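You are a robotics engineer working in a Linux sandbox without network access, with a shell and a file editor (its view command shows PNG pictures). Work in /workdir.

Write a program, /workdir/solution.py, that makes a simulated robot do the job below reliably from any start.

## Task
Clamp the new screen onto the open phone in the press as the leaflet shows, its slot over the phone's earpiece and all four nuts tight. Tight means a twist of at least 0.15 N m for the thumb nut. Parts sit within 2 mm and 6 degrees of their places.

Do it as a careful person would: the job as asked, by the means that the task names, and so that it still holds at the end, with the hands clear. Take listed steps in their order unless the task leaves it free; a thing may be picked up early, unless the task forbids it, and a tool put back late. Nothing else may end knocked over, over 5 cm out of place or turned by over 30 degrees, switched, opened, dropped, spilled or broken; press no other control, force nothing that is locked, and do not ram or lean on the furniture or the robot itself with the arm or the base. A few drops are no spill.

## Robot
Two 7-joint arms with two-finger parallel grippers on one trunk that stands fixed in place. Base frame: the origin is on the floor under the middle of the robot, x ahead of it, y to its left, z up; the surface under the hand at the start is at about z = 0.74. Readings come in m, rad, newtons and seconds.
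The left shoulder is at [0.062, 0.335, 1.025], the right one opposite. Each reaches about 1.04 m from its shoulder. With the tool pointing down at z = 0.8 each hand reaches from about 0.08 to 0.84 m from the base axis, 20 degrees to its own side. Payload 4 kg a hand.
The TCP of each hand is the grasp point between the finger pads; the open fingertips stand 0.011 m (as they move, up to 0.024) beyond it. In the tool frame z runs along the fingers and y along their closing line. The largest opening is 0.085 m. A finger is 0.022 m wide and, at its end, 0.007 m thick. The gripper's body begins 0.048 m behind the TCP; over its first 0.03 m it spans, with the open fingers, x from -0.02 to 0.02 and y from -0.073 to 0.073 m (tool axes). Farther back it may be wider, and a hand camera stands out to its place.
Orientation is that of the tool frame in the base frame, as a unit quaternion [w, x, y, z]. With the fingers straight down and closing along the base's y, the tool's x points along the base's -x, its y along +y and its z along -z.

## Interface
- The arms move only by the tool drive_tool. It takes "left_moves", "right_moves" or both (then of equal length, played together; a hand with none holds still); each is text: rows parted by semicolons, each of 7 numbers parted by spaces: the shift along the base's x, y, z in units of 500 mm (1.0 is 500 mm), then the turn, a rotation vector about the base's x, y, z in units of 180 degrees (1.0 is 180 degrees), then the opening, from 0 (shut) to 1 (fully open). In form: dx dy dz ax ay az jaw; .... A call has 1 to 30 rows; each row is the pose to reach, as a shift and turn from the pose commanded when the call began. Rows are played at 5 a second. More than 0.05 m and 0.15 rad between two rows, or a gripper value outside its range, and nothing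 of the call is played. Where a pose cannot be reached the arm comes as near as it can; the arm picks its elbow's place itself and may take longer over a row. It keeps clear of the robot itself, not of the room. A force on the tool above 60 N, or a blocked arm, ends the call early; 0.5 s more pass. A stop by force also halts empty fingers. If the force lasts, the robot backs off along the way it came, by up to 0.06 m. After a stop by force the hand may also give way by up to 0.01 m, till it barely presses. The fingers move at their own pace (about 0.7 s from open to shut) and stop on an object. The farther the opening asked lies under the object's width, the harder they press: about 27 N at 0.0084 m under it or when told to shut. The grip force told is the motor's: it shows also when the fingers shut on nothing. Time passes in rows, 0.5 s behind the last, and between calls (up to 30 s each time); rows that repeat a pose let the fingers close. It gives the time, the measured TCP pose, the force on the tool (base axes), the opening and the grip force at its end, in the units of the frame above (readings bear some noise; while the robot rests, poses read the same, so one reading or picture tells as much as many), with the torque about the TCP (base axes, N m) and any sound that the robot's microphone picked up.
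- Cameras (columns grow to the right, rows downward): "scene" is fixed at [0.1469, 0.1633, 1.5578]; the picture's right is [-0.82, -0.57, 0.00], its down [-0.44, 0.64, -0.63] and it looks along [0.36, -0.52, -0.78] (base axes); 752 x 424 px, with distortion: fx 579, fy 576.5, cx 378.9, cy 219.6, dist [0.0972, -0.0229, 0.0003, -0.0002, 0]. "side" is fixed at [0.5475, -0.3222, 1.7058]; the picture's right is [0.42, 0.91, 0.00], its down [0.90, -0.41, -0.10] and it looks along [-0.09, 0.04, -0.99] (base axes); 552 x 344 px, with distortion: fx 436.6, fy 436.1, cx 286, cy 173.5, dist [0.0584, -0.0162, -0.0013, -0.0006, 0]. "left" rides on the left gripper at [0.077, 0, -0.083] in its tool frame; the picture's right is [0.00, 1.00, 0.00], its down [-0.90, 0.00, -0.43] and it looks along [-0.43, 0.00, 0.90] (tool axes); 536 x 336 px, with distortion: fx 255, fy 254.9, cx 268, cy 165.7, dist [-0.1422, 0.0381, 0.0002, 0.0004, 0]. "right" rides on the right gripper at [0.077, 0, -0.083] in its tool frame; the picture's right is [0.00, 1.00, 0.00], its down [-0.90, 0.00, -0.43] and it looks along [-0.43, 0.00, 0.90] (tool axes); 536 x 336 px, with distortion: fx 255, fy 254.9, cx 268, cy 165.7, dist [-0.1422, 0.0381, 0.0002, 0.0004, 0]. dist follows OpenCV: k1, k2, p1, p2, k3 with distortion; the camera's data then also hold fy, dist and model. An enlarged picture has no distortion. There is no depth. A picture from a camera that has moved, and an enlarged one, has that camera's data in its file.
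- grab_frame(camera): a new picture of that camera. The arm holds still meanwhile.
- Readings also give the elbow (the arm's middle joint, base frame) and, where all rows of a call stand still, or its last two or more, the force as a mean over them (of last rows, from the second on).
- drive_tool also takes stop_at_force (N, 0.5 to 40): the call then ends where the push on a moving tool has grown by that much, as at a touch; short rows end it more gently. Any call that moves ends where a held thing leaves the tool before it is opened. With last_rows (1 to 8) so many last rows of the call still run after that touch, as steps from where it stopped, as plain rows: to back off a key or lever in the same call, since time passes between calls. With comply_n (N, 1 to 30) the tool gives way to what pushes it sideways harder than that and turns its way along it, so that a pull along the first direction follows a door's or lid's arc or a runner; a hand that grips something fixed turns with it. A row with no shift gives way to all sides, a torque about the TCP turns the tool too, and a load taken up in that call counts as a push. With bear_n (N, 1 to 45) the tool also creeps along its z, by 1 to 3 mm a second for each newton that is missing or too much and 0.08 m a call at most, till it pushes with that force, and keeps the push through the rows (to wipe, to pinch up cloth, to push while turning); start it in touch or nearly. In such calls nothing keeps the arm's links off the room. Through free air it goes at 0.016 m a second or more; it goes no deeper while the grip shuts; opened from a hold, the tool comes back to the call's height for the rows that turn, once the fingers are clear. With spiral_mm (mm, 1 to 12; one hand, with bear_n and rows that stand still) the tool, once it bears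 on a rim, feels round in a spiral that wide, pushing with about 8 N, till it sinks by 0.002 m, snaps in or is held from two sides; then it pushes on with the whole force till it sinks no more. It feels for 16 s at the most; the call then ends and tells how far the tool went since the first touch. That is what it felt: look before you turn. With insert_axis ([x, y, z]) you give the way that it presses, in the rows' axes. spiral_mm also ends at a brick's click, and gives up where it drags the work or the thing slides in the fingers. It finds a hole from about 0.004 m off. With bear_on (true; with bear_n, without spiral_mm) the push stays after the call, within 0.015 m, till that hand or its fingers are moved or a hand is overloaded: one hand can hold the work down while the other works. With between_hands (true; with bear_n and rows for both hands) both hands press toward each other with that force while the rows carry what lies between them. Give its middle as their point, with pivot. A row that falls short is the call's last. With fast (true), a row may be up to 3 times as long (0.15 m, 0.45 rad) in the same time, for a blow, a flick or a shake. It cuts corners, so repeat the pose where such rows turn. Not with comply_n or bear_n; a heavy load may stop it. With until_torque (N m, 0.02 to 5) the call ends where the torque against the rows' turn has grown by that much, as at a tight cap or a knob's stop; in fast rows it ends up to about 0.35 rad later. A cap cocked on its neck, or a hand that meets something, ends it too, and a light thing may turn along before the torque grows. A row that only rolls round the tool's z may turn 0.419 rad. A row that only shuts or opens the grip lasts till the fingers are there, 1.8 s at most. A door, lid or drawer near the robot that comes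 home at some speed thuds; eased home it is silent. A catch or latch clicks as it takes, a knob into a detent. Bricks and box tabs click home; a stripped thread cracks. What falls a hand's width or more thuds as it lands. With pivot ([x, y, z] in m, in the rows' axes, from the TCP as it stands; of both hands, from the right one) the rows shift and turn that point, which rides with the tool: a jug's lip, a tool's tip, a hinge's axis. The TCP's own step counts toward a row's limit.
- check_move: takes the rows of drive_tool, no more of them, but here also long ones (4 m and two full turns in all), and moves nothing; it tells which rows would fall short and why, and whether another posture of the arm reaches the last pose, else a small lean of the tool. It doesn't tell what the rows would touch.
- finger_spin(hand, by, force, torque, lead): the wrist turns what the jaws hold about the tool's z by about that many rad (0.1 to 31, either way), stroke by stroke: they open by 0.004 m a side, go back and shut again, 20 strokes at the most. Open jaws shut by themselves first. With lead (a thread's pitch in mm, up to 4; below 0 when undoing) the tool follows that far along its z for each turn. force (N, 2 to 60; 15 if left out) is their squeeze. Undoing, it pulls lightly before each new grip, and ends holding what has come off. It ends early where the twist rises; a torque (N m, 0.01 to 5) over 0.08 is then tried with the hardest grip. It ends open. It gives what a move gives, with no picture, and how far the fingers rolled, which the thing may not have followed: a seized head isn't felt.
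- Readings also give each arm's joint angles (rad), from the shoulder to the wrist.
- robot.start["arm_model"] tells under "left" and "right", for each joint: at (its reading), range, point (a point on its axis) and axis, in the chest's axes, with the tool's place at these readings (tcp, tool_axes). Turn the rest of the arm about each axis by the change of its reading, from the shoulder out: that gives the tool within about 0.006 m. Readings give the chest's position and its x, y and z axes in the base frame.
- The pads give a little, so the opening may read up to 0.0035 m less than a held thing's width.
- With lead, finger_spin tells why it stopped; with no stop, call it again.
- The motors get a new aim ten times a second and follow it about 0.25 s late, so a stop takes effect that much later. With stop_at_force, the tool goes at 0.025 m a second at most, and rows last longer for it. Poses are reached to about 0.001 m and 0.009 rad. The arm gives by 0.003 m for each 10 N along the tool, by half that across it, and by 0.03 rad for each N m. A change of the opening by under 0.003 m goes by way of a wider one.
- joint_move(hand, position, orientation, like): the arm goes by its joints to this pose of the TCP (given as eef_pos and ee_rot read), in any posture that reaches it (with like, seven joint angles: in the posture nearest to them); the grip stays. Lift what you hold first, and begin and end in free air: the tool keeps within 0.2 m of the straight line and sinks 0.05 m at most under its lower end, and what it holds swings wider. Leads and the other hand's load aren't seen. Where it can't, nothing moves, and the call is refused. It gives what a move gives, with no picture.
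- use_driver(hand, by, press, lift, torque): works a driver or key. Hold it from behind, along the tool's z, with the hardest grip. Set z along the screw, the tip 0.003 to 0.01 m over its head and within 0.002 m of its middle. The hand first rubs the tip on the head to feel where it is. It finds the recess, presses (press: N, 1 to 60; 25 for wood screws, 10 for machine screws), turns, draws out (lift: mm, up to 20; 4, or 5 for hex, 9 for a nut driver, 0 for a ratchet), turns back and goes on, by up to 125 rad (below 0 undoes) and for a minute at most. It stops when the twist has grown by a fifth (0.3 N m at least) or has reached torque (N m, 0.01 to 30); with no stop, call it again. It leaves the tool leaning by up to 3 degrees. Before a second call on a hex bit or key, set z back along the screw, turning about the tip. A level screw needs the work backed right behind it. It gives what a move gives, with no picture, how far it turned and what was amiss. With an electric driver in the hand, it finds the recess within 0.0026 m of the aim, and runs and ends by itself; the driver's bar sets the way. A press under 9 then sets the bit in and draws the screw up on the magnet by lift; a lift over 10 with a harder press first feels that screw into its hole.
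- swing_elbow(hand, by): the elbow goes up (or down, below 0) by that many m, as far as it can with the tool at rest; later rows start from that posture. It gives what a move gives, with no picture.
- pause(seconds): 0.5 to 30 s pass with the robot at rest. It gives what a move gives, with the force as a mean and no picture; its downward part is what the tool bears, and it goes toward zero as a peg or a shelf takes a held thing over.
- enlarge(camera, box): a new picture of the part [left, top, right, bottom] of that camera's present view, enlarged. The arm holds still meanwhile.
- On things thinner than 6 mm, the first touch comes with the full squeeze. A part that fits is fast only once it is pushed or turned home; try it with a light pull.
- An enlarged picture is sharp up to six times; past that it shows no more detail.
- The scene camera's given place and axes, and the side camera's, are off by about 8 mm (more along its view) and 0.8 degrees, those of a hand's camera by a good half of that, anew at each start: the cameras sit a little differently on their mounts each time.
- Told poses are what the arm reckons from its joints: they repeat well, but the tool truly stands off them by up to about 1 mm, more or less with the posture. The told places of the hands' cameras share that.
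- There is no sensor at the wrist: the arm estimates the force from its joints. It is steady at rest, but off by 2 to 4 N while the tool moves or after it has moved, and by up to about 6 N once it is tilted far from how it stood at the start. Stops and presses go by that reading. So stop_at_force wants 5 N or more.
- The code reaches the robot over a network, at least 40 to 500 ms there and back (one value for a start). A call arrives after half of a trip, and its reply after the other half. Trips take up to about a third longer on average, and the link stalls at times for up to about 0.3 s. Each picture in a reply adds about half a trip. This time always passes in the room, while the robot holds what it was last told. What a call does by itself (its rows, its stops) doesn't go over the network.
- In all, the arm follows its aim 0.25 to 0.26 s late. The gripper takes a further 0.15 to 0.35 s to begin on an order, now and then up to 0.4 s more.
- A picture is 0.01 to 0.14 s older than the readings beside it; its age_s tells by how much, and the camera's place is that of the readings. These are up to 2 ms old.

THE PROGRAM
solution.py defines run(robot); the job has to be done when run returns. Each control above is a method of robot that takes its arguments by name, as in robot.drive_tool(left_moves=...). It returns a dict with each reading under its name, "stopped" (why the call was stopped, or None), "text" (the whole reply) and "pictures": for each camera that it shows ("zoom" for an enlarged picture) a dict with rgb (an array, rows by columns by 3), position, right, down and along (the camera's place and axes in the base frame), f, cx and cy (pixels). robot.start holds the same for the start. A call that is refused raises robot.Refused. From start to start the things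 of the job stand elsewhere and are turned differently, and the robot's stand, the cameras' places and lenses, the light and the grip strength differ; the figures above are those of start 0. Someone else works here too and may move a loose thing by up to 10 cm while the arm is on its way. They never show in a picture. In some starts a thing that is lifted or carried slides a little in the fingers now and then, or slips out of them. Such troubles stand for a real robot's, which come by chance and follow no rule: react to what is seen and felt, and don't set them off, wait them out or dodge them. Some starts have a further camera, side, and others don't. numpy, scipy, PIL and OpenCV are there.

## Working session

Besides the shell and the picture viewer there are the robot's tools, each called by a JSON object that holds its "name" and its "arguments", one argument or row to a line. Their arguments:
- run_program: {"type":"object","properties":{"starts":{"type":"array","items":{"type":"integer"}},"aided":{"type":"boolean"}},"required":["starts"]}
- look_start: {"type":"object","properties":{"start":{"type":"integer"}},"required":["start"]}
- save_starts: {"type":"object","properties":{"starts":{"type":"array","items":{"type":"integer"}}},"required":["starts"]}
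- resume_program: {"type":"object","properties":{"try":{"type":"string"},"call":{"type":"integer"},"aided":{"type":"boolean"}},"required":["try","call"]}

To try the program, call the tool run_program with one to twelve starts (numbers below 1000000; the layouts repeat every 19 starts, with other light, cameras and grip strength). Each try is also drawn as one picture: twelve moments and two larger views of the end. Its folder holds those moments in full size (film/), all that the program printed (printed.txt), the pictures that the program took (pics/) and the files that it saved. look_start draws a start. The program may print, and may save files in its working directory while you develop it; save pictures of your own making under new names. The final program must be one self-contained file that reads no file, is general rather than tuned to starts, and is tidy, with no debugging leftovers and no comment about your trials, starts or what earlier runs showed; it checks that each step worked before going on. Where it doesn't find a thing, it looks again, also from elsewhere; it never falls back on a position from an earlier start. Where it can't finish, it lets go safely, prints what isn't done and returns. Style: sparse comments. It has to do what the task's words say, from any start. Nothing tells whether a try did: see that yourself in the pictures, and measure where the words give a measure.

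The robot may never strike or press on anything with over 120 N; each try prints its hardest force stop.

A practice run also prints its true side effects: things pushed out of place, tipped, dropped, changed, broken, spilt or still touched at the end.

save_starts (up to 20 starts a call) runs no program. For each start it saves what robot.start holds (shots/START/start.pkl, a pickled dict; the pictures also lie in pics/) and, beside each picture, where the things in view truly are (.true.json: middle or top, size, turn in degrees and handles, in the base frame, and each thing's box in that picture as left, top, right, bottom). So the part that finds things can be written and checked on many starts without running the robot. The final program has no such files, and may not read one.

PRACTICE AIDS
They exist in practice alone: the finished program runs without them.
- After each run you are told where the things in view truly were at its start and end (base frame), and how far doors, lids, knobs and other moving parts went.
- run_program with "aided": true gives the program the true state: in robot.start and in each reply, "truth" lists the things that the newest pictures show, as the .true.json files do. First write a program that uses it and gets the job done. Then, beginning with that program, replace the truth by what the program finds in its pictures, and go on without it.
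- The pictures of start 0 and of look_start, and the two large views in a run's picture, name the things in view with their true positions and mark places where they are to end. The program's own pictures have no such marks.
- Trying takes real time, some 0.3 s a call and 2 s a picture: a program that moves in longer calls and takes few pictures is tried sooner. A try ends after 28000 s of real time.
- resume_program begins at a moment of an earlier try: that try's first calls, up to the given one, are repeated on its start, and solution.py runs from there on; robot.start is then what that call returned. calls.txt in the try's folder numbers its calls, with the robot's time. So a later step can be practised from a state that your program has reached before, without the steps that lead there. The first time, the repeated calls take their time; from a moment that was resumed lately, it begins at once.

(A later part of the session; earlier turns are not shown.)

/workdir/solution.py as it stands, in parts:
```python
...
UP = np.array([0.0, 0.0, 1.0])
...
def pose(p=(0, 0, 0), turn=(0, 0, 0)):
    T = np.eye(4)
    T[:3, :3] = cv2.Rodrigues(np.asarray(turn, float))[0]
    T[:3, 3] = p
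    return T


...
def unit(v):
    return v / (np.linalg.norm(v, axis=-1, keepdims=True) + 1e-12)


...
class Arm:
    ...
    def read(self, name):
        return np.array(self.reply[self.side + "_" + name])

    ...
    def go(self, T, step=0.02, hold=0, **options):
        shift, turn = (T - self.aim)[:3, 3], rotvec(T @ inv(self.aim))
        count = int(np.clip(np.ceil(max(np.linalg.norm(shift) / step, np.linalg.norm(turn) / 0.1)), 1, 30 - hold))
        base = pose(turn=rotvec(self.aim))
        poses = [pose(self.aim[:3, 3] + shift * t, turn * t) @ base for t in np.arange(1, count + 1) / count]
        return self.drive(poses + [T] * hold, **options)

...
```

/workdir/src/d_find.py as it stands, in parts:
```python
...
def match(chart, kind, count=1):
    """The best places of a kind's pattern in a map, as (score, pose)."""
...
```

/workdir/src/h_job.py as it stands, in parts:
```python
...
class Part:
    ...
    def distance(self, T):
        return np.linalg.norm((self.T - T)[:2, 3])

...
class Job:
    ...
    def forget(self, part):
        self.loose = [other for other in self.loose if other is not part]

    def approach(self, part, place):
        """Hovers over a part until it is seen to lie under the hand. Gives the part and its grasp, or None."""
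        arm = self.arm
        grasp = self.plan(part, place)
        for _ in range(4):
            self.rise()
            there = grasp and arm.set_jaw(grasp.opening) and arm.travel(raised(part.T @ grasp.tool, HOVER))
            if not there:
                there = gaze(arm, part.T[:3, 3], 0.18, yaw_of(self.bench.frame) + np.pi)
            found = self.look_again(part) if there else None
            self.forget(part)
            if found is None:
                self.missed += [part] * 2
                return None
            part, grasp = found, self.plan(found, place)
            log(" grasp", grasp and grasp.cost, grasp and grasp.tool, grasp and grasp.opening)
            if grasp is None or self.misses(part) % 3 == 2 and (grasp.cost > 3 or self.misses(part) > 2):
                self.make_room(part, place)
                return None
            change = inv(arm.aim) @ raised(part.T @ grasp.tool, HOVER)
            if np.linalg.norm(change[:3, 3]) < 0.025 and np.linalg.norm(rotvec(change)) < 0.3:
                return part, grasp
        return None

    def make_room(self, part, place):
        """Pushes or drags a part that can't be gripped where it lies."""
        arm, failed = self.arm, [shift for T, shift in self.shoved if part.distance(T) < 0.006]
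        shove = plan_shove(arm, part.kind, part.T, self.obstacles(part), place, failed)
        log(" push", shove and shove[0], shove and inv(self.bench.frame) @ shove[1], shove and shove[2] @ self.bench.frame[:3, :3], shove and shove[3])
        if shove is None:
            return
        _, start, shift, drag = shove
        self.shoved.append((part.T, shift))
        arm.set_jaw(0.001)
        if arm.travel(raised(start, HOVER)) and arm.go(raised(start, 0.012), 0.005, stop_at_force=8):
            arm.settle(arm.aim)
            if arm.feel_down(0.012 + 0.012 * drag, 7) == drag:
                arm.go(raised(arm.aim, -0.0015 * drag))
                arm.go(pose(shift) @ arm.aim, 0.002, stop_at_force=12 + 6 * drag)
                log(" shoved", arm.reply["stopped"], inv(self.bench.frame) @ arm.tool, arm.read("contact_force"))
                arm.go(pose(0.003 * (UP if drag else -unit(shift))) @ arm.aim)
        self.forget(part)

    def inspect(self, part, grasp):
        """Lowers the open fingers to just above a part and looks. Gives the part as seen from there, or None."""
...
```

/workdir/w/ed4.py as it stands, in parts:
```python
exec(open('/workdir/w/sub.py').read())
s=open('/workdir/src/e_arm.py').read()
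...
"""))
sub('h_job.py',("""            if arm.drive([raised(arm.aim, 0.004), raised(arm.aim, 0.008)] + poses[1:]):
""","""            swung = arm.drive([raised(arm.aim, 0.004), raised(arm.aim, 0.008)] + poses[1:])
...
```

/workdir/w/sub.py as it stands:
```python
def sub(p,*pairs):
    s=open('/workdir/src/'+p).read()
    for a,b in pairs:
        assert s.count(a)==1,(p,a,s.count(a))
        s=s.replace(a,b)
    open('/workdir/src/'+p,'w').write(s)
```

```bash
cd /workdir; grep -n "SCREEN *=\|PAD *=\|PHONE *=" -A3 src/c_models.py | head -30
python3 - <<'E'
exec(open('/workdir/w/sub.py').read())
sub('h_job.py',("""                self.make_room(part, place)
                return None
""","""                if self.make_room(part, place) and grasp is None:
                    self.missed = [other for other in self.missed if part.distance(other.T) > 0.012]
                return None
"""),
('''        """Pushes or drags a part that can't be gripped where it lies."""''','''        """Pushes or drags a part that can't be gripped where it lies. False if there is no way to."""'''),
("""        if shove is None:
            return
""","""        if shove is None:
            return False
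"""),
("""                arm.go(pose(0.003 * (UP if drag else -unit(shift))) @ arm.aim)
        self.forget(part)
""","""                arm.go(pose(0.003 * (UP if drag else -unit(shift))) @ arm.aim)
        self.forget(part)
        return True
"""))
E
python3 w/final.py; cp solution.py w/sol047.py; rm -rf w/src047; cp -r src w/src047; python3 -m pyflakes solution.py
```

```text
246:PAD = Kind("pad", (122, 58, 4), 4, np.pi, [rim(CASE, 4, 1, LESS_ORANGE), rim(CASE, 0, -1, LESS_ORANGE)], pad_pattern,
247-           [(CASE, 4)], count=1, rest=-1, width=58, grips=(-1, 0.5), shifts=(0, 5, -5, 10, -10))
248:PHONE = Kind("phone", (122, 58, 8.7), 7.2, 2 * np.pi,
249-             [printed(contour(*b), 7.2, change) for b, change in
250-              ((BATTERY, BRIGHTER), (SHIELD, DARKER), (CHIP, GREENER), (BOARDS[0], REDDER), (BOARDS[1], REDDER))],
251-             phone_pattern, [(CASE, 8.7)],
--
253:SCREEN = Kind("screen", (119.3, 55, 2.3), 2.3, 2 * np.pi,
254-              [printed(outline, 2.3, BRIGHTER) for outline in
255-               (contour(*DISPLAY, 1.0), contour(*SLOT, 1.0, 0.6), ring(52.4, -14.5, 2.1, 0.7))],
256-              screen_pattern, [(contour(-59.65, 59.65, -27.5, 27.5, 6), 2.3)],
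1752 lines; long: []
python3.13: No module named pyflakes
```

{"name": "run_program", "arguments": {
  "starts": [150,151,152,153,154,155,156,157,158,159,160,161]
}}

```text
start 150: the program ran to its end; ended at 1604 s after 503 calls; force stops 0; side effects: none; picture: runs/047_start150/film.png
truly, at the start (base frame, m): press pad middle [0.546, -0.375, 0.755], turned -86.0 degrees; open phone middle [0.594, -0.135, 0.746], turned -85.0 degrees; new screen middle [0.698, -0.369, 0.754], turned -90.0 degrees; pressure bar middle [0.606, -0.005, 0.748], turned 12.0 degrees; pressure bar middle [0.726, -0.149, 0.748], turned -34.0 degrees; thumb nut middle [0.568, -0.209, 0.749], turned -100.0 degrees; thumb nut middle [0.559, -0.063, 0.749], turned 94.0 degrees; thumb nut middle [0.521, -0.227, 0.749], turned -117.0 degrees; thumb nut middle [0.645, -0.062, 0.749], turned -106.0 degrees; yellow patch lead middle [0.588, 0.075, 0.742]; white patch lead middle [0.589, 0.183, 0.742]; yellow usb plug middle [0.707, 0.053, 0.744], turned -90.0 degrees; yellow barrel plug middle [0.708, 0.097, 0.745], turned -90.0 degrees; white usb plug middle [0.707, 0.161, 0.744], turned -90.0 degrees; white usb-c plug middle [0.708, 0.205, 0.743], turned -90.0 degrees; blue patch lead middle [0.588, 0.291, 0.743]
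truly, at the end (base frame, m): press pad middle [0.67, -0.255, 0.756], turned -90.0 degrees; open phone middle [0.67, -0.255, 0.762], turned -90.0 degrees; new screen middle [0.67, -0.255, 0.766], turned -90.0 degrees; pressure bar middle [0.704, -0.255, 0.773], turned 90.0 degrees; pressure bar middle [0.636, -0.254, 0.773], turned 90.0 degrees; thumb nut middle [0.636, -0.297, 0.786], turned -132.0 degrees; thumb nut middle [0.636, -0.213, 0.786], turned 64.0 degrees; thumb nut middle [0.704, -0.213, 0.786], turned -154.0 degrees; thumb nut middle [0.704, -0.297, 0.786], turned -146.0 degrees; long parts mat middle [0.622, -0.372, 0.747], turned -88.0 degrees; leaflet middle [0.889, -0.235, 0.875], turned -90.0 degrees; yellow usb plug middle [0.707, 0.053, 0.744], turned -90.0 degrees; yellow patch lead middle [0.588, 0.075, 0.742]; yellow barrel plug middle [0.708, 0.097, 0.745], turned -90.0 degrees
The screen is clamped.

start 151: the program ran to its end; ended at 1611 s after 514 calls; force stops 0; side effects: none; picture: runs/047_start151/film.png
truly, at the start (base frame, m): press pad middle [0.459, -0.375, 0.755], turned -90.0 degrees; open phone middle [0.436, -0.151, 0.746], turned -95.0 degrees; new screen middle [0.611, -0.38, 0.754], turned -94.0 degrees; pressure bar middle [0.628, -0.14, 0.748], turned -90.0 degrees; pressure bar middle [0.5, 0.001, 0.748], turned 13.0 degrees; thumb nut middle [0.558, -0.167, 0.749], turned -69.0 degrees; thumb nut middle [0.417, -0.282, 0.749], turned -36.0 degrees; thumb nut middle [0.446, -0.228, 0.749], turned -62.0 degrees; thumb nut middle [0.45, -0.07, 0.749], turned 172.0 degrees; yellow usb plug middle [0.607, 0.053, 0.744], turned -90.0 degrees; yellow patch lead middle [0.488, 0.075,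 0.742]; yellow barrel plug middle [0.608, 0.097, 0.745], turned -90.0 degrees; white usb plug middle [0.607, 0.161, 0.744], turned -90.0 degrees; white patch lead middle [0.489, 0.183, 0.742]; long parts mat middle [0.535, -0.378, 0.747], turned -92.0 degrees; white usb-c plug middle [0.608, 0.205, 0.743], turned -90.0 degrees
truly, at the end (base frame, m): press pad middle [0.57, -0.255, 0.756], turned -90.0 degrees; open phone middle [0.57, -0.255, 0.762], turned -90.0 degrees; new screen middle [0.57, -0.254, 0.766], turned -90.0 degrees; pressure bar middle [0.536, -0.255, 0.773], turned -91.0 degrees; pressure bar middle [0.604, -0.255, 0.773], turned 90.0 degrees; thumb nut middle [0.536, -0.213, 0.786], turned -51.0 degrees; thumb nut middle [0.536, -0.297, 0.786], turned -167.0 degrees; thumb nut middle [0.604, -0.213, 0.786], turned -95.0 degrees; thumb nut middle [0.604, -0.297, 0.786], turned 131.0 degrees; long parts mat middle [0.535, -0.378, 0.747], turned -92.0 degrees; leaflet middle [0.794, -0.264, 0.875], turned -90.0 degrees; yellow usb plug middle [0.607, 0.053, 0.744], turned -90.0 degrees; yellow patch lead middle [0.488, 0.075, 0.742]; blue patch lead middle [0.488, 0.291, 0.743]; yellow barrel plug middle [0.608, 0.097, 0.745], turned -90.0 degrees; white patch lead middle [0.489, 0.183, 0.742]
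The screen is clamped.

start 152: the program ran to its end; ended at 1497 s after 484 calls; force stops 0; side effects: none; picture: runs/047_start152/film.png
truly, at the start (base frame, m): press pad middle [0.434, -0.419, 0.755], turned -84.0 degrees; open phone middle [0.4, -0.197, 0.746], turned 175.0 degrees; new screen middle [0.586, -0.409, 0.754], turned -88.0 degrees; pressure bar middle [0.536, -0.162, 0.748], turned 175.0 degrees; pressure bar middle [0.653, -0.153, 0.748], turned 97.0 degrees; thumb nut middle [0.627, -0.038, 0.749], turned 94.0 degrees; thumb nut middle [0.603, -0.099, 0.749], turned 172.0 degrees; thumb nut middle [0.441, -0.293, 0.749], turned -13.0 degrees; thumb nut middle [0.526, -0.025, 0.749], turned -78.0 degrees; long parts mat middle [0.51, -0.414, 0.747], turned -86.0 degrees; yellow usb plug middle [0.607, 0.053, 0.744], turned -90.0 degrees; yellow patch lead middle [0.488, 0.075, 0.742]; yellow barrel plug middle [0.608, 0.097, 0.745], turned -90.0 degrees; white usb plug middle [0.607, 0.161, 0.744], turned -90.0 degrees; white patch lead middle [0.489, 0.183, 0.742]; white usb-c plug middle [0.608, 0.205, 0.743], turned -90.0 degrees
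truly, at the end (base frame, m): press pad middle [0.57, -0.255, 0.756], turned -90.0 degrees; open phone middle [0.57, -0.255, 0.762], turned -90.0 degrees; new screen middle [0.57, -0.255, 0.766], turned -90.0 degrees; pressure bar middle [0.604, -0.255, 0.773], turned -90.0 degrees; pressure bar middle [0.536, -0.255, 0.773], turned 90.0 degrees; thumb nut middle [0.604, -0.297, 0.786], turned 60.0 degrees; thumb nut middle [0.536, -0.297, 0.786], turned 126.0 degrees; thumb nut middle [0.604, -0.213, 0.786], turned -47.0 degrees; thumb nut middle [0.536, -0.213, 0.786], turned -104.0 degrees; long parts mat middle [0.51, -0.414, 0.747], turned -86.0 degrees; leaflet middle [0.789, -0.235, 0.875], turned -90.0 degrees; yellow usb plug middle [0.607, 0.053, 0.744], turned -90.0 degrees; yellow patch lead middle [0.488, 0.075, 0.742]; blue patch lead middle [0.488, 0.291, 0.743]; yellow barrel plug middle [0.608, 0.097, 0.745], turned -90.0 degrees; white patch lead middle [0.489, 0.183, 0.742]
The screen is clamped.

start 153: the program ran to its end; ended at 1505 s after 495 calls; force stops 0; side effects: none; picture: runs/047_start153/film.png
truly, at the start (base frame, m): press pad middle [0.488, -0.516, 0.755], turned -90.0 degrees; open phone middle [0.502, -0.102, 0.746], turned -91.0 degrees; new screen middle [0.64, -0.523, 0.754], turned -94.0 degrees; pressure bar middle [0.631, -0.256, 0.748], turned -163.0 degrees; pressure bar middle [0.676, -0.133, 0.748], turned 52.0 degrees; thumb nut middle [0.447, -0.349, 0.749], turned 107.0 degrees; thumb nut middle [0.457, -0.21, 0.749], turned 56.0 degrees; thumb nut middle [0.529, -0.363, 0.749], turned 68.0 degrees; thumb nut middle [0.473, -0.263, 0.749], turned -151.0 degrees; yellow patch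 lead middle [0.538, -0.025, 0.742]; yellow usb plug middle [0.657, -0.047, 0.744], turned -90.0 degrees; yellow barrel plug middle [0.658, -0.003, 0.745], turned -90.0 degrees; white patch lead middle [0.539, 0.083, 0.742]; white usb plug middle [0.657, 0.061, 0.744], turned -90.0 degrees; long parts mat middle [0.564, -0.519, 0.747], turned -92.0 degrees; white usb-c plug middle [0.658, 0.105, 0.743], turned -90.0 degrees
truly, at the end (base frame, m): press pad middle [0.62, -0.355, 0.756], turned -90.0 degrees; open phone middle [0.62, -0.354, 0.762], turned -90.0 degrees; new screen middle [0.621, -0.354, 0.766], turned -90.0 degrees; pressure bar middle [0.654, -0.355, 0.773], turned 90.0 degrees; pressure bar middle [0.586, -0.355, 0.773], turned -90.0 degrees; thumb nut middle [0.654, -0.397, 0.786], turned 80.0 degrees; thumb nut middle [0.654, -0.313, 0.786], turned 20.0 degrees; thumb nut middle [0.586, -0.397, 0.786], turned 44.0 degrees; thumb nut middle [0.586, -0.313, 0.786], turned 160.0 degrees; long parts mat middle [0.564, -0.519, 0.747], turned -92.0 degrees; leaflet middle [0.846, -0.328, 0.875], turned -90.0 degrees; yellow usb plug middle [0.657, -0.047, 0.744], turned -90.0 degrees; yellow patch lead middle [0.538, -0.025, 0.742]; yellow barrel plug middle [0.658, -0.003, 0.745], turned -90.0 degrees
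The screen is clamped.

start 154: the program ran to its end; ended at 1768 s after 555 calls; force stops 0; side effects: none; picture: runs/047_start154/film.png
truly, at the start (base frame, m): press pad middle [0.341, -0.507, 0.755], turned -89.0 degrees; open phone middle [0.388, -0.193, 0.746], turned 89.0 degrees; new screen middle [0.493, -0.51, 0.754], turned -93.0 degrees; pressure bar middle [0.488, -0.174, 0.748], turned -78.0 degrees; pressure bar middle [0.547, -0.167, 0.748], turned -85.0 degrees; thumb nut middle [0.281, -0.291, 0.749], turned -113.0 degrees; thumb nut middle [0.315, -0.115, 0.749], turned 46.0 degrees; thumb nut middle [0.339, -0.276, 0.749], turned 36.0 degrees; thumb nut middle [0.324, -0.366, 0.749], turned 36.0 degrees; long parts mat middle [0.417, -0.509, 0.747], turned -91.0 degrees; yellow patch lead middle [0.388, -0.025, 0.742]; white patch lead middle [0.389, 0.083, 0.742]; yellow barrel plug middle [0.508, -0.003, 0.745], turned -90.0 degrees; yellow usb plug middle [0.507, -0.047, 0.744], turned -90.0 degrees; white usb plug middle [0.507, 0.061, 0.744], turned -90.0 degrees; white usb-c plug middle [0.508, 0.105, 0.743], turned -90.0 degrees
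truly, at the end (base frame, m): press pad middle [0.47, -0.355, 0.756], turned -90.0 degrees; open phone middle [0.47, -0.355, 0.762], turned -90.0 degrees; new screen middle [0.47, -0.355, 0.766], turned -90.0 degrees; pressure bar middle [0.437, -0.355, 0.773], turned 90.0 degrees; pressure bar middle [0.505, -0.355, 0.773], turned 90.0 degrees; thumb nut middle [0.436, -0.397, 0.786], turned -150.0 degrees; thumb nut middle [0.436, -0.313, 0.786], turned 1.0 degrees; thumb nut middle [0.504, -0.397, 0.786], turned -25.0 degrees; thumb nut middle [0.504, -0.313, 0.786], turned 36.0 degrees; long parts mat middle [0.417, -0.509, 0.747], turned -91.0 degrees; leaflet middle [0.689, -0.335, 0.875], turned -90.0 degrees; yellow usb plug middle [0.507, -0.047, 0.744], turned -90.0 degrees; yellow patch lead middle [0.388, -0.025, 0.742]; blue patch lead middle [0.388, 0.191, 0.743]; yellow barrel plug middle [0.508, -0.003, 0.745], turned -90.0 degrees; blue network plug middle [0.509, 0.213, 0.745], turned -90.0 degrees
The screen is clamped.

start 155: the program ran to its end; ended at 1505 s after 500 calls; force stops 0; side effects: none; picture: runs/047_start155/film.png
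truly, at the start (base frame, m): press pad middle [0.454, -0.503, 0.755], turned -91.0 degrees; open phone middle [0.506, -0.221, 0.746], turned -82.0 degrees; new screen middle [0.605, -0.512, 0.754], turned -95.0 degrees; pressure bar middle [0.464, -0.111, 0.748], turned 145.0 degrees; pressure bar middle [0.625, -0.144, 0.748], turned -97.0 degrees; thumb nut middle [0.441, -0.369, 0.749], turned 29.0 degrees; thumb nut middle [0.467, -0.309, 0.749], turned -109.0 degrees; thumb nut middle [0.431, -0.415, 0.749], turned -89.0 degrees; thumb nut middle [0.384, -0.137, 0.749], turned -110.0 degrees; yellow barrel plug middle [0.608, -0.003, 0.745], turned -90.0 degrees; yellow patch lead middle [0.488, -0.025, 0.742]; yellow usb plug middle [0.607, -0.047, 0.744], turned -90.0 degrees; white usb plug middle [0.607, 0.061, 0.744], turned -90.0 degrees; white patch lead middle [0.489, 0.083, 0.742]; white usb-c plug middle [0.608, 0.105, 0.743], turned -90.0 degrees; blue network plug middle [0.609, 0.169, 0.745], turned -90.0 degrees
truly, at the end (base frame, m): press pad middle [0.57, -0.355, 0.756], turned -90.0 degrees; open phone middle [0.57, -0.355, 0.762], turned -90.0 degrees; new screen middle [0.57, -0.354, 0.766], turned -90.0 degrees; pressure bar middle [0.605, -0.355, 0.773], turned 90.0 degrees; pressure bar middle [0.536, -0.355, 0.773], turned 90.0 degrees; thumb nut middle [0.536, -0.313, 0.786], turned 7.0 degrees; thumb nut middle [0.604, -0.397, 0.786], turned -151.0 degrees; thumb nut middle [0.604, -0.313, 0.786], turned -116.0 degrees; thumb nut middle [0.536, -0.397, 0.786], turned -141.0 degrees; long parts mat middle [0.53, -0.508, 0.747], turned -93.0 degrees; leaflet middle [0.791, -0.293, 0.875], turned -89.0 degrees; yellow usb plug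 middle [0.607, -0.047, 0.744], turned -90.0 degrees; yellow patch lead middle [0.488, -0.025, 0.742]; yellow barrel plug middle [0.608, -0.003, 0.745], turned -90.0 degrees; blue patch lead middle [0.488, 0.191, 0.743]
The screen is clamped.

start 156: the program ran to its end; ended at 1751 s after 505 calls; force stops 0; side effects: none; picture: runs/047_start156/film.png
truly, at the start (base frame, m): press pad middle [0.544, -0.41, 0.755], turned -92.0 degrees; open phone middle [0.591, -0.063, 0.746], turned 44.0 degrees; new screen middle [0.696, -0.42, 0.754], turned -96.0 degrees; pressure bar middle [0.69, -0.051, 0.748], turned 79.0 degrees; pressure bar middle [0.757, -0.13, 0.748], turned -96.0 degrees; thumb nut middle [0.548, -0.161, 0.749], turned -164.0 degrees; thumb nut middle [0.591, -0.182, 0.749], turned 96.0 degrees; thumb nut middle [0.528, -0.259, 0.749], turned -44.0 degrees; thumb nut middle [0.499, -0.308, 0.749], turned -69.0 degrees; yellow patch lead middle [0.588, 0.075, 0.742]; yellow usb plug middle [0.707, 0.053, 0.744], turned -90.0 degrees; yellow barrel plug middle [0.708, 0.097, 0.745], turned -90.0 degrees; white patch lead middle [0.589, 0.183, 0.742]; white usb plug middle [0.707, 0.161, 0.744], turned -90.0 degrees; white usb-c plug middle [0.708, 0.205, 0.743], turned -90.0 degrees; blue patch lead middle [0.588, 0.291, 0.743]
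truly, at the end (base frame, m): press pad middle [0.67, -0.255, 0.756], turned -90.0 degrees; open phone middle [0.67, -0.255, 0.762], turned -90.0 degrees; new screen middle [0.67, -0.255, 0.766], turned -90.0 degrees; pressure bar middle [0.704, -0.255, 0.773], turned 90.0 degrees; pressure bar middle [0.636, -0.255, 0.773], turned -90.0 degrees; thumb nut middle [0.704, -0.297, 0.786], turned 162.0 degrees; thumb nut middle [0.636, -0.213, 0.786], turned 131.0 degrees; thumb nut middle [0.636, -0.297, 0.786], turned -90.0 degrees; thumb nut middle [0.704, -0.213, 0.786], turned -117.0 degrees; long parts mat middle [0.62, -0.415, 0.747], turned -94.0 degrees; leaflet middle [0.892, -0.227, 0.875], turned -91.0 degrees; yellow usb plug middle [0.707, 0.053, 0.744], turned -90.0 degrees; yellow patch lead middle [0.588, 0.075, 0.742]; yellow barrel plug middle [0.708, 0.097, 0.745], turned -90.0 degrees
The screen is clamped.

start 157: the program ran to its end; ended at 1643 s after 527 calls; force stops 0; side effects: none; picture: runs/047_start157/film.png
truly, at the start (base frame, m): press pad middle [0.541, -0.419, 0.755], turned -84.0 degrees; open phone middle [0.567, -0.105, 0.746], turned 177.0 degrees; new screen middle [0.693, -0.408, 0.754], turned -88.0 degrees; pressure bar middle [0.657, -0.137, 0.748], turned -116.0 degrees; pressure bar middle [0.748, -0.118, 0.748], turned -104.0 degrees; thumb nut middle [0.49, -0.308, 0.749], turned 168.0 degrees; thumb nut middle [0.494, -0.176, 0.749], turned 166.0 degrees; thumb nut middle [0.608, 0.022, 0.747], turned -73.0 degrees; thumb nut middle [0.735, 0.009, 0.748], turned -143.0 degrees; yellow patch lead middle [0.588, 0.075, 0.742]; white patch lead middle [0.589, 0.183, 0.742]; long parts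 mat middle [0.617, -0.413, 0.747], turned -86.0 degrees; yellow barrel plug middle [0.708, 0.097, 0.745], turned -90.0 degrees; yellow usb plug middle [0.707, 0.053, 0.744], turned -90.0 degrees; white usb plug middle [0.707, 0.161, 0.744], turned -90.0 degrees; white usb-c plug middle [0.708, 0.205, 0.743], turned -90.0 degrees
truly, at the end (base frame, m): press pad middle [0.67, -0.255, 0.756], turned -90.0 degrees; open phone middle [0.67, -0.255, 0.762], turned -90.0 degrees; new screen middle [0.67, -0.255, 0.766], turned -90.0 degrees; pressure bar middle [0.704, -0.255, 0.773], turned -90.0 degrees; pressure bar middle [0.636, -0.255, 0.773], turned -90.0 degrees; thumb nut middle [0.704, -0.213, 0.786], turned 129.0 degrees; thumb nut middle [0.636, -0.297, 0.786], turned 135.0 degrees; thumb nut middle [0.704, -0.297, 0.786], turned -98.0 degrees; thumb nut middle [0.636, -0.213, 0.786], turned 169.0 degrees; long parts mat middle [0.617, -0.413, 0.747], turned -86.0 degrees; leaflet middle [0.889, -0.235, 0.875], turned -90.0 degrees; yellow usb plug middle [0.707, 0.053, 0.744], turned -90.0 degrees; yellow patch lead middle [0.588, 0.075, 0.742]; yellow barrel plug middle [0.708, 0.097, 0.745], turned -90.0 degrees
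The screen is clamped.

start 158: the program ran to its end; ended at 1786 s after 506 calls; force stops 0; side effects: none; picture: runs/047_start158/film.png
truly, at the start (base frame, m): press pad middle [0.534, -0.369, 0.755], turned -88.0 degrees; open phone middle [0.543, -0.085, 0.746], turned 11.0 degrees; new screen middle [0.686, -0.368, 0.754], turned -92.0 degrees; pressure bar middle [0.654, -0.132, 0.748], turned 114.0 degrees; pressure bar middle [0.739, -0.134, 0.748], turned 103.0 degrees; thumb nut middle [0.577, -0.249, 0.749], turned -163.0 degrees; thumb nut middle [0.523, -0.223, 0.749], turned 107.0 degrees; thumb nut middle [0.477, -0.185, 0.748], turned -163.0 degrees; thumb nut middle [0.724, -0.007, 0.749], turned 132.0 degrees; long parts mat middle [0.61, -0.368, 0.747], turned -90.0 degrees; yellow patch lead middle [0.588, 0.075, 0.742]; white patch lead middle [0.589, 0.183, 0.742]; yellow usb plug middle [0.707, 0.053, 0.744], turned -90.0 degrees; yellow barrel plug middle [0.708, 0.097, 0.745], turned -90.0 degrees; white usb plug middle [0.707, 0.161, 0.744], turned -90.0 degrees; white usb-c plug middle [0.708, 0.205, 0.743], turned -90.0 degrees
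truly, at the end (base frame, m): press pad middle [0.67, -0.255, 0.756], turned -90.0 degrees; open phone middle [0.67, -0.255, 0.762], turned -90.0 degrees; new screen middle [0.67, -0.255, 0.766], turned -90.0 degrees; pressure bar middle [0.704, -0.255, 0.773], turned -90.0 degrees; pressure bar middle [0.636, -0.255, 0.773], turned -90.0 degrees; thumb nut middle [0.704, -0.213, 0.786], turned 173.0 degrees; thumb nut middle [0.636, -0.297, 0.786], turned 57.0 degrees; thumb nut middle [0.704, -0.297, 0.786], turned 165.0 degrees; thumb nut middle [0.636, -0.213, 0.786], turned 84.0 degrees; long parts mat middle [0.61, -0.368, 0.747], turned -90.0 degrees; leaflet middle [0.889, -0.235, 0.875], turned -90.0 degrees; yellow usb plug middle [0.707, 0.053, 0.744], turned -90.0 degrees; yellow patch lead middle [0.588, 0.075, 0.742]; yellow barrel plug middle [0.708, 0.097, 0.745], turned -90.0 degrees
The screen is clamped.

start 159: the program ran to its end; ended at 1648 s after 506 calls; force stops 0; side effects: none; picture: runs/047_start159/film.png
truly, at the start (base frame, m): press pad middle [0.493, -0.413, 0.755], turned -89.0 degrees; open phone middle [0.512, -0.139, 0.746], turned -85.0 degrees; new screen middle [0.645, -0.415, 0.754], turned -93.0 degrees; pressure bar middle [0.622, -0.1, 0.748], turned -78.0 degrees; pressure bar middle [0.69, -0.086, 0.748], turned -91.0 degrees; thumb nut middle [0.466, -0.254, 0.749], turned 82.0 degrees; thumb nut middle [0.515, -0.243, 0.749], turned 7.0 degrees; thumb nut middle [0.486, -0.328, 0.749], turned -121.0 degrees; thumb nut middle [0.515, 0.005, 0.748], turned 60.0 degrees; yellow patch lead middle [0.538, 0.075, 0.742]; white patch lead middle [0.539, 0.183, 0.742]; long parts mat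 middle [0.569, -0.414, 0.747], turned -91.0 degrees; yellow usb plug middle [0.657, 0.053, 0.744], turned -90.0 degrees; yellow barrel plug middle [0.658, 0.097, 0.745], turned -90.0 degrees; blue patch lead middle [0.538, 0.291, 0.743]; white usb plug middle [0.657, 0.161, 0.744], turned -90.0 degrees
truly, at the end (base frame, m): press pad middle [0.62, -0.255, 0.756], turned -90.0 degrees; open phone middle [0.62, -0.255, 0.762], turned -90.0 degrees; new screen middle [0.62, -0.255, 0.766], turned -90.0 degrees; pressure bar middle [0.586, -0.255, 0.773], turned -90.0 degrees; pressure bar middle [0.655, -0.255, 0.773], turned -90.0 degrees; thumb nut middle [0.586, -0.297, 0.786], turned 48.0 degrees; thumb nut middle [0.654, -0.297, 0.786], turned -20.0 degrees; thumb nut middle [0.654, -0.213, 0.786], turned -166.0 degrees; thumb nut middle [0.586, -0.213, 0.786], turned 2.0 degrees; long parts mat middle [0.569, -0.414, 0.747], turned -91.0 degrees; leaflet middle [0.839, -0.235, 0.875], turned -90.0 degrees; yellow usb plug middle [0.657, 0.053, 0.744], turned -90.0 degrees; yellow patch lead middle [0.538, 0.075, 0.742]; yellow barrel plug middle [0.658, 0.097, 0.745], turned -90.0 degrees; blue patch lead middle [0.538, 0.291, 0.743]
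The screen is clamped.

start 160: the program ran to its end; ended at 1571 s after 514 calls; force stops 0; side effects: none; picture: runs/047_start160/film.png
truly, at the start (base frame, m): press pad middle [0.742, 0.078, 0.755], turned -43.0 degrees; open phone middle [0.65, 0.365, 0.746], turned 140.0 degrees; new screen middle [0.85, 0.185, 0.754], turned -47.0 degrees; pressure bar middle [0.55, 0.428, 0.748], turned 79.0 degrees; pressure bar middle [0.565, 0.187, 0.748], turned -59.0 degrees; thumb nut middle [0.458, 0.362, 0.749], turned 34.0 degrees; thumb nut middle [0.544, 0.308, 0.749], turned 125.0 degrees; thumb nut middle [0.739, 0.202, 0.749], turned -165.0 degrees; thumb nut middle [0.498, 0.268, 0.749], turned 145.0 degrees; yellow patch lead middle [0.433, 0.469, 0.742]; white patch lead middle [0.357, 0.546, 0.742]; yellow usb plug middle [0.534, 0.538, 0.744], turned -45.0 degrees; yellow barrel plug middle [0.503, 0.569, 0.745], turned -45.0 degrees; white usb plug middle [0.457, 0.614, 0.744], turned -45.0 degrees
truly, at the end (base frame, m): press pad middle [0.725, 0.293, 0.756], turned -45.0 degrees; open phone middle [0.725, 0.293, 0.762], turned -45.0 degrees; new screen middle [0.725, 0.293, 0.766], turned -45.0 degrees; pressure bar middle [0.749, 0.317, 0.773], turned -45.0 degrees; pressure bar middle [0.701, 0.269, 0.773], turned -45.0 degrees; thumb nut middle [0.779, 0.288, 0.786], turned 1.0 degrees; thumb nut middle [0.671, 0.299, 0.786], turned 58.0 degrees; thumb nut middle [0.73, 0.24, 0.786], turned -168.0 degrees; thumb nut middle [0.719, 0.347, 0.786], turned 122.0 degrees; long parts mat middle [0.796, 0.132, 0.747], turned -45.0 degrees; leaflet middle [0.865, 0.462, 0.875], turned -45.0 degrees; yellow usb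 plug middle [0.534, 0.538, 0.744], turned -45.0 degrees; yellow patch lead middle [0.433, 0.469, 0.742]; yellow barrel plug middle [0.503, 0.569, 0.745], turned -45.0 degrees
The screen is clamped.

start 161: the program ran to its end; ended at 1582 s after 530 calls; force stops 0; side effects: none; picture: runs/047_start161/film.png
truly, at the start (base frame, m): press pad middle [0.459, -0.447, 0.755], turned -88.0 degrees; open phone middle [0.505, -0.057, 0.746], turned 72.0 degrees; new screen middle [0.611, -0.447, 0.754], turned -92.0 degrees; pressure bar middle [0.637, -0.174, 0.748], turned 87.0 degrees; pressure bar middle [0.441, -0.291, 0.748], turned -126.0 degrees; thumb nut middle [0.46, -0.156, 0.749], turned 69.0 degrees; thumb nut middle [0.4, -0.145, 0.749], turned -169.0 degrees; thumb nut middle [0.368, -0.353, 0.747], turned -16.0 degrees; thumb nut middle [0.553, -0.165, 0.749], turned 174.0 degrees; yellow usb plug middle [0.607, 0.003, 0.744], turned -90.0 degrees; yellow patch lead middle [0.488, 0.025, 0.742]; yellow barrel plug middle [0.608, 0.047, 0.745], turned -90.0 degrees; white usb plug middle [0.607, 0.111, 0.744], turned -90.0 degrees; long parts mat middle [0.535, -0.447, 0.747], turned -90.0 degrees; white patch lead middle [0.489, 0.133, 0.742]; white usb-c plug middle [0.608, 0.155, 0.743], turned -90.0 degrees
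truly, at the end (base frame, m): press pad middle [0.57, -0.305, 0.756], turned -90.0 degrees; open phone middle [0.57, -0.305, 0.762], turned -90.0 degrees; new screen middle [0.57, -0.305, 0.766], turned -90.0 degrees; pressure bar middle [0.536, -0.305, 0.773], turned 90.0 degrees; pressure bar middle [0.604, -0.304, 0.773], turned -90.0 degrees; thumb nut middle [0.604, -0.347, 0.786], turned 50.0 degrees; thumb nut middle [0.536, -0.263, 0.786], turned 151.0 degrees; thumb nut middle [0.604, -0.263, 0.786], turned -79.0 degrees; thumb nut middle [0.536, -0.347, 0.786], turned 158.0 degrees; long parts mat middle [0.535, -0.447, 0.747], turned -90.0 degrees; leaflet middle [0.791, -0.29, 0.875], turned -90.0 degrees; yellow usb plug middle [0.607, 0.003, 0.744], turned -90.0 degrees; yellow patch lead middle [0.488, 0.025, 0.742]; blue patch lead middle [0.488, 0.241, 0.743]; yellow barrel plug middle [0.608, 0.047, 0.745], turned -90.0 degrees
The screen is clamped.
```

```bash
cd /workdir; ls runs/047_start150; tail -12 runs/047_start150/calls.txt | cut -c1-300; cat w/sum.py | head -30; for s in $(seq 150 161); do echo "$s: $(grep -ci 'left the\|leaves\|slip\|lost' runs/047_start$s/calls.txt) $(grep -ci 'thud' runs/047_start$s/calls.txt)"; done
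```

```text
calls.txt
film
film.png
pics
printed.txt
solution.py
492 1561.6 s drive_tool
493 1573.4 s finger_spin
494 1574.8 s drive_tool
495 1576.4 s drive_tool
496 1578.1 s joint_move
497 1579.3 s drive_tool
498 1580.8 s drive_tool
499 1583.0 s drive_tool
500 1595.9 s finger_spin
501 1597.9 s drive_tool
502 1602.0 s joint_move
503 1604.3 s drive_tool
import sys,re,glob,os
pat=sys.argv[2] if len(sys.argv)>2 else None
for run in sorted(glob.glob(f'/workdir/runs/{sys.argv[1]}_*'),key=lambda r:int(r.split('start')[1])):
    L=open(run+'/log.txt').read().split('\n'); out=[]
    if pat:
        print('==',run.split('_')[-1]); print('\n'.join(l[:170] for l in L if re.search(pat,l))); continue
    for l in L:
        m=re.match(r'\[(\d+)\] +(\S+)(.*)',l)
        if not m: continue
        n,k,r=m.groups(); w=r.split()
        if k=='install': out.append(f'| {w[0]}@{n}')
        elif k=='low' and float(w[1])<0.7: out.append(f'LOW{float(w[1]):.2f}')
        elif k=='touched': out.append(f'touch{float(w[0])*1000:.1f}')
        elif k=='lost': out.append('LOST@'+n)
        elif k=='grasp' and (w[0]=='None' or float(w[0])>3): out.append('g'+w[0][:4])
        elif k=='hold':
            v=[float(x) for x in re.findall(r'-?\d+\.\d+',r)]
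            if v[0]<0.7: out.append(f'h{v[0]:.2f}')
            if len(v)>12 and (max(abs(v[7]),abs(v[9]))>1.5 or max(map(abs,v[10:12]))>2): out.append('SLID@%s(%.1f %.1f|%.1f %.1f)'%(n,v[7],v[9],v[10],v[11]))
        elif k=='down':
            v=[float(x) for x in re.findall(r'-?\d+\.\d+',r.split('(')[1])]; out.append('d(%.1f %.1f %.1f)'%tuple(v[:3]))
        elif k=='seated':
            v=[float(x) for x in re.findall(r'-?\d+\.\d+',r)]
            if v[0]<0.5 or max(map(abs,v[1:3]))>0.9 or abs(v[3])>1.3 or max(map(abs,v[4:6]))>1.2: out.append('s%.2f(%.1f %.1f %.1f|%.1f %.1f)'%tuple(v[:6]))
        elif k=='spin' and 'torque' in r: out.append('T%s'%(w[-2][:4] if 'twist' in r else '-'))
        elif k in('push','NOWAY','REFUSED','STOPPED'): out.append(k.upper()+'@'+n)
        elif k=='screen': out.append('top%.1f'%(float(w[1])*1000))
        elif k=='recentred': out.append('r(%s)'%' '.join(r.strip(' (').split()[:2]))
        elif k=='drag': out.append('DRAG@'+n)
        elif k=='Traceback': out.append('EXC')
150: 0 0
151: 0 0
152: 0 0
153: 0 0
154: 0 0
155: 0 0
156: 0 0
157: 0 0
158: 0 0
159: 0 0
160: 0 0
161: 0 0
```

View /workdir/runs/047_start154/film.png

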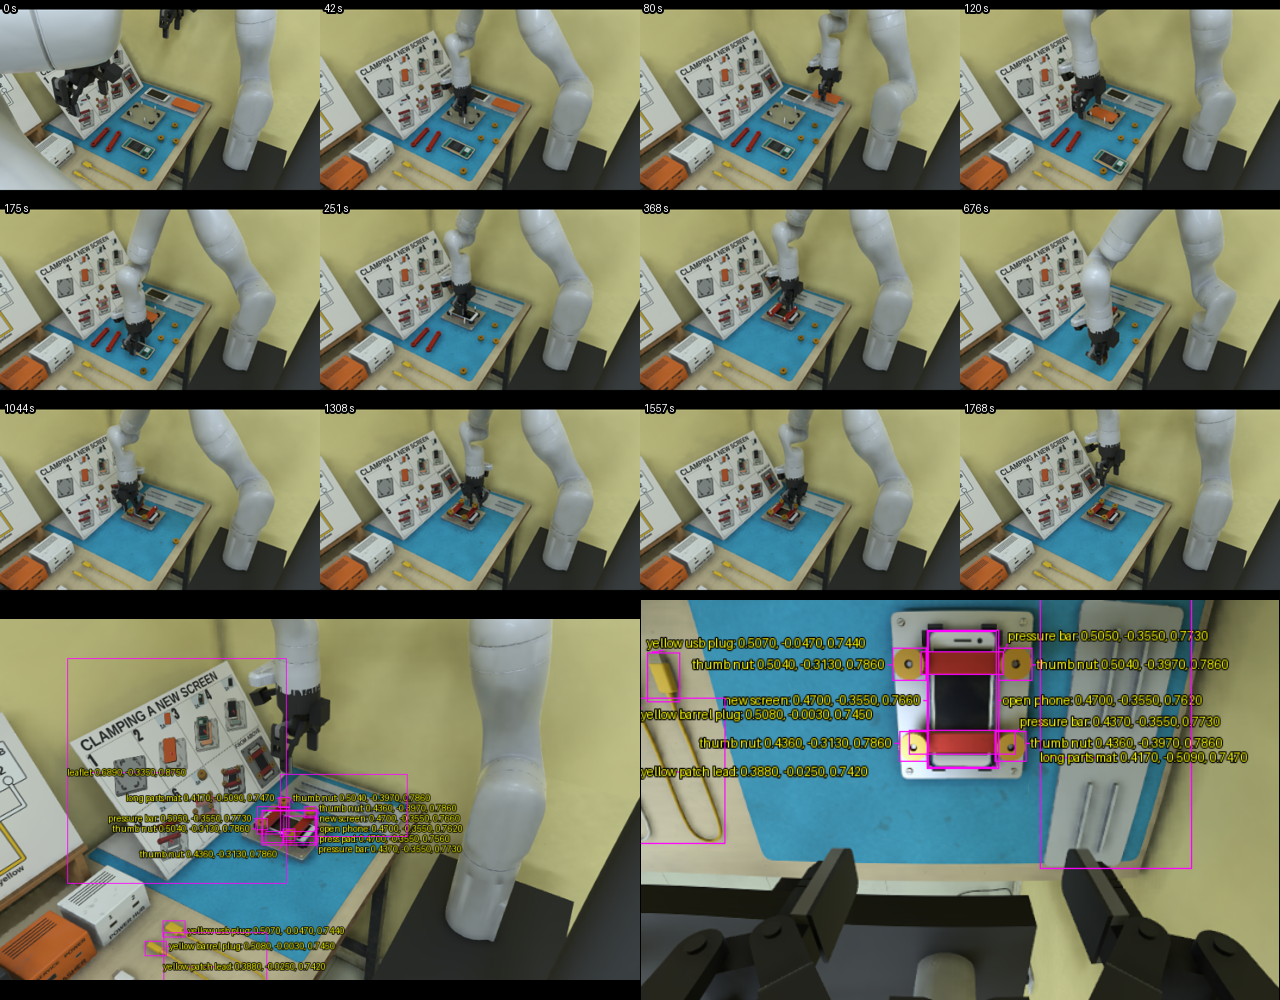

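```bash
cd /workdir; for s in $(seq 150 161); do python3 - $s <<'E'
import sys,re,os
s=sys.argv[1]; L=[l.split() for l in open(f'/workdir/runs/047_start{s}/calls.txt') if re.match(r'\d+ ',l)]
ab={'drive_tool':'.','joint_move':'j','grab_frame':'G','enlarge':'E','finger_spin':'S','check_move':'c','swing_elbow':'w','pause':'p'}
seq=''.join(ab.get(l[3],'?') for l in L)
print(s,len(os.listdir(f'/workdir/runs/047_start{s}/pics'))//2,'G',seq.count('G'),'E',seq.count('E'),'S',seq.count('S')); print('  ',re.sub(r'[.jcw]+','',seq))
E
done; cat w/pp.py
```

```text
150 76 G 11 E 61 S 21
   EEEEEGGGEEEEEEGEEEEEEGEEEEEEGEEEEEEGEEEEEEGEEEEEEESSSGEEEEEEESSSGEEEEEESSSGEEEEEESSSSSSSSSSSS
151 79 G 12 E 63 S 21
   EEEEEGGGEEEEEEGEEEEEEGEEEEEEEGEEEEEEGEEEEEEGGEEEEEEESSSGEEEEEESSSGEEEEEEEESSSGEEEEEESSSSSSSSSSSS
152 74 G 10 E 60 S 22
   EEEEEGGEEEEEEGEEEEEEGEEEEEEGEEEEEEGEEEEEEGEEEEEESSSGEEEEEEESSSGEEEEEESSSGEEEEEESSSSSSSSSSSSS
153 76 G 11 E 61 S 21
   EEEEEGGGEEEEEEGEEEEEEGEEEEEEGEEEEEEGEEEEEEGEEEEEESSSGEEEEEEESSSGEEEEEESSSGEEEEEEESSSSSSSSSSSS
154 85 G 14 E 67 S 25
   EEEEEGGGEEEEEEEGEGGEEEGEEEEEEGEEEEEEGEEEEEEGEEEEEEGEEEEEEESSSGEEEEEEESSSGEEEEEESSSGEEEEEEESSSSSSSSSSSSSSSS
155 78 G 11 E 63 S 20
   EEEEEGGGEEEEEEGEEEEEEGEEEEEEGEEEEEEGEEEEEEGEEEEEEESSSGEEEEEEESSSGEEEEEEESSSGEEEEEEESSSSSSSSSSS
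156 78 G 11 E 63 S 22
   EEEEEGGGEEEEEEEEGEEEEEEGEEEEEEGEEEEEEEGEEEEEEGEEEEEESSSGEEEEEESSSGEEEEEESSSGEEEEEEESSSSSSSSSSSSS
157 81 G 12 E 65 S 20
   EEEEEGGGEEEEEEGEEEEEEGEEEEEEGEEEEEEGEEEEEEGEEEEEEESSSGEEEEEEESSSGEEEEEEESSSGEEGEEEEEEESSSSSSSSSSS
158 74 G 10 E 60 S 23
   EEEEEGGEEEEEEGEEEEEEGEEEEEEGEEEEEEGEEEEEEGEEEEEESSSGEEEEEESSSGEEEEEEESSSGEEEEEESSSSSSSSSSSSSS
159 80 G 12 E 64 S 20
   EEEEEGGGEEEEEEEGEEEEEEGEEEEEEGEEEEEEGEEEEEEGEEEEEESSSGEEEEEEESSSGEEEEEEESSSGEEGEEEEEESSSSSSSSSSS
160 76 G 11 E 61 S 21
   EEEEEGGGEEEEEEGEEEEEEGEEEEEEGEEEEEEGEEEEEEGEEEEEESSSGEEEEEESSSGEEEEEEESSSGEEEEEEESSSSSSSSSSSS
161 83 G 13 E 66 S 21
   EEEEEGGGEEEEEEGGEEEEEEGEEEEEEGEEEEEEGEEEEEEGEEEEEEGEEEEEESSSGEEEEEEESSSGEEEEEESSSGEEEEEESSSSSSSSSSSS
import sys,glob,cv2,numpy as np
ims=[]
for a in sys.argv[1:]:
    run,ns=a.split(':')
    for n in ns.split(','):
        f=glob.glob(f'/workdir/runs/{run}/pics/{int(n):03d}_*.png')[0]
        im=cv2.resize(cv2.imread(f),(536,336)); cv2.putText(im,f'{run} {n}',(5,18),0,0.55,(255,255,255),2); ims.append(im)
while len(ims)%3: ims.append(0*ims[0])
cv2.imwrite('/workdir/w/a.png',np.vstack([np.hstack(ims[i:i+3]) for i in range(0,len(ims),3)]))
```

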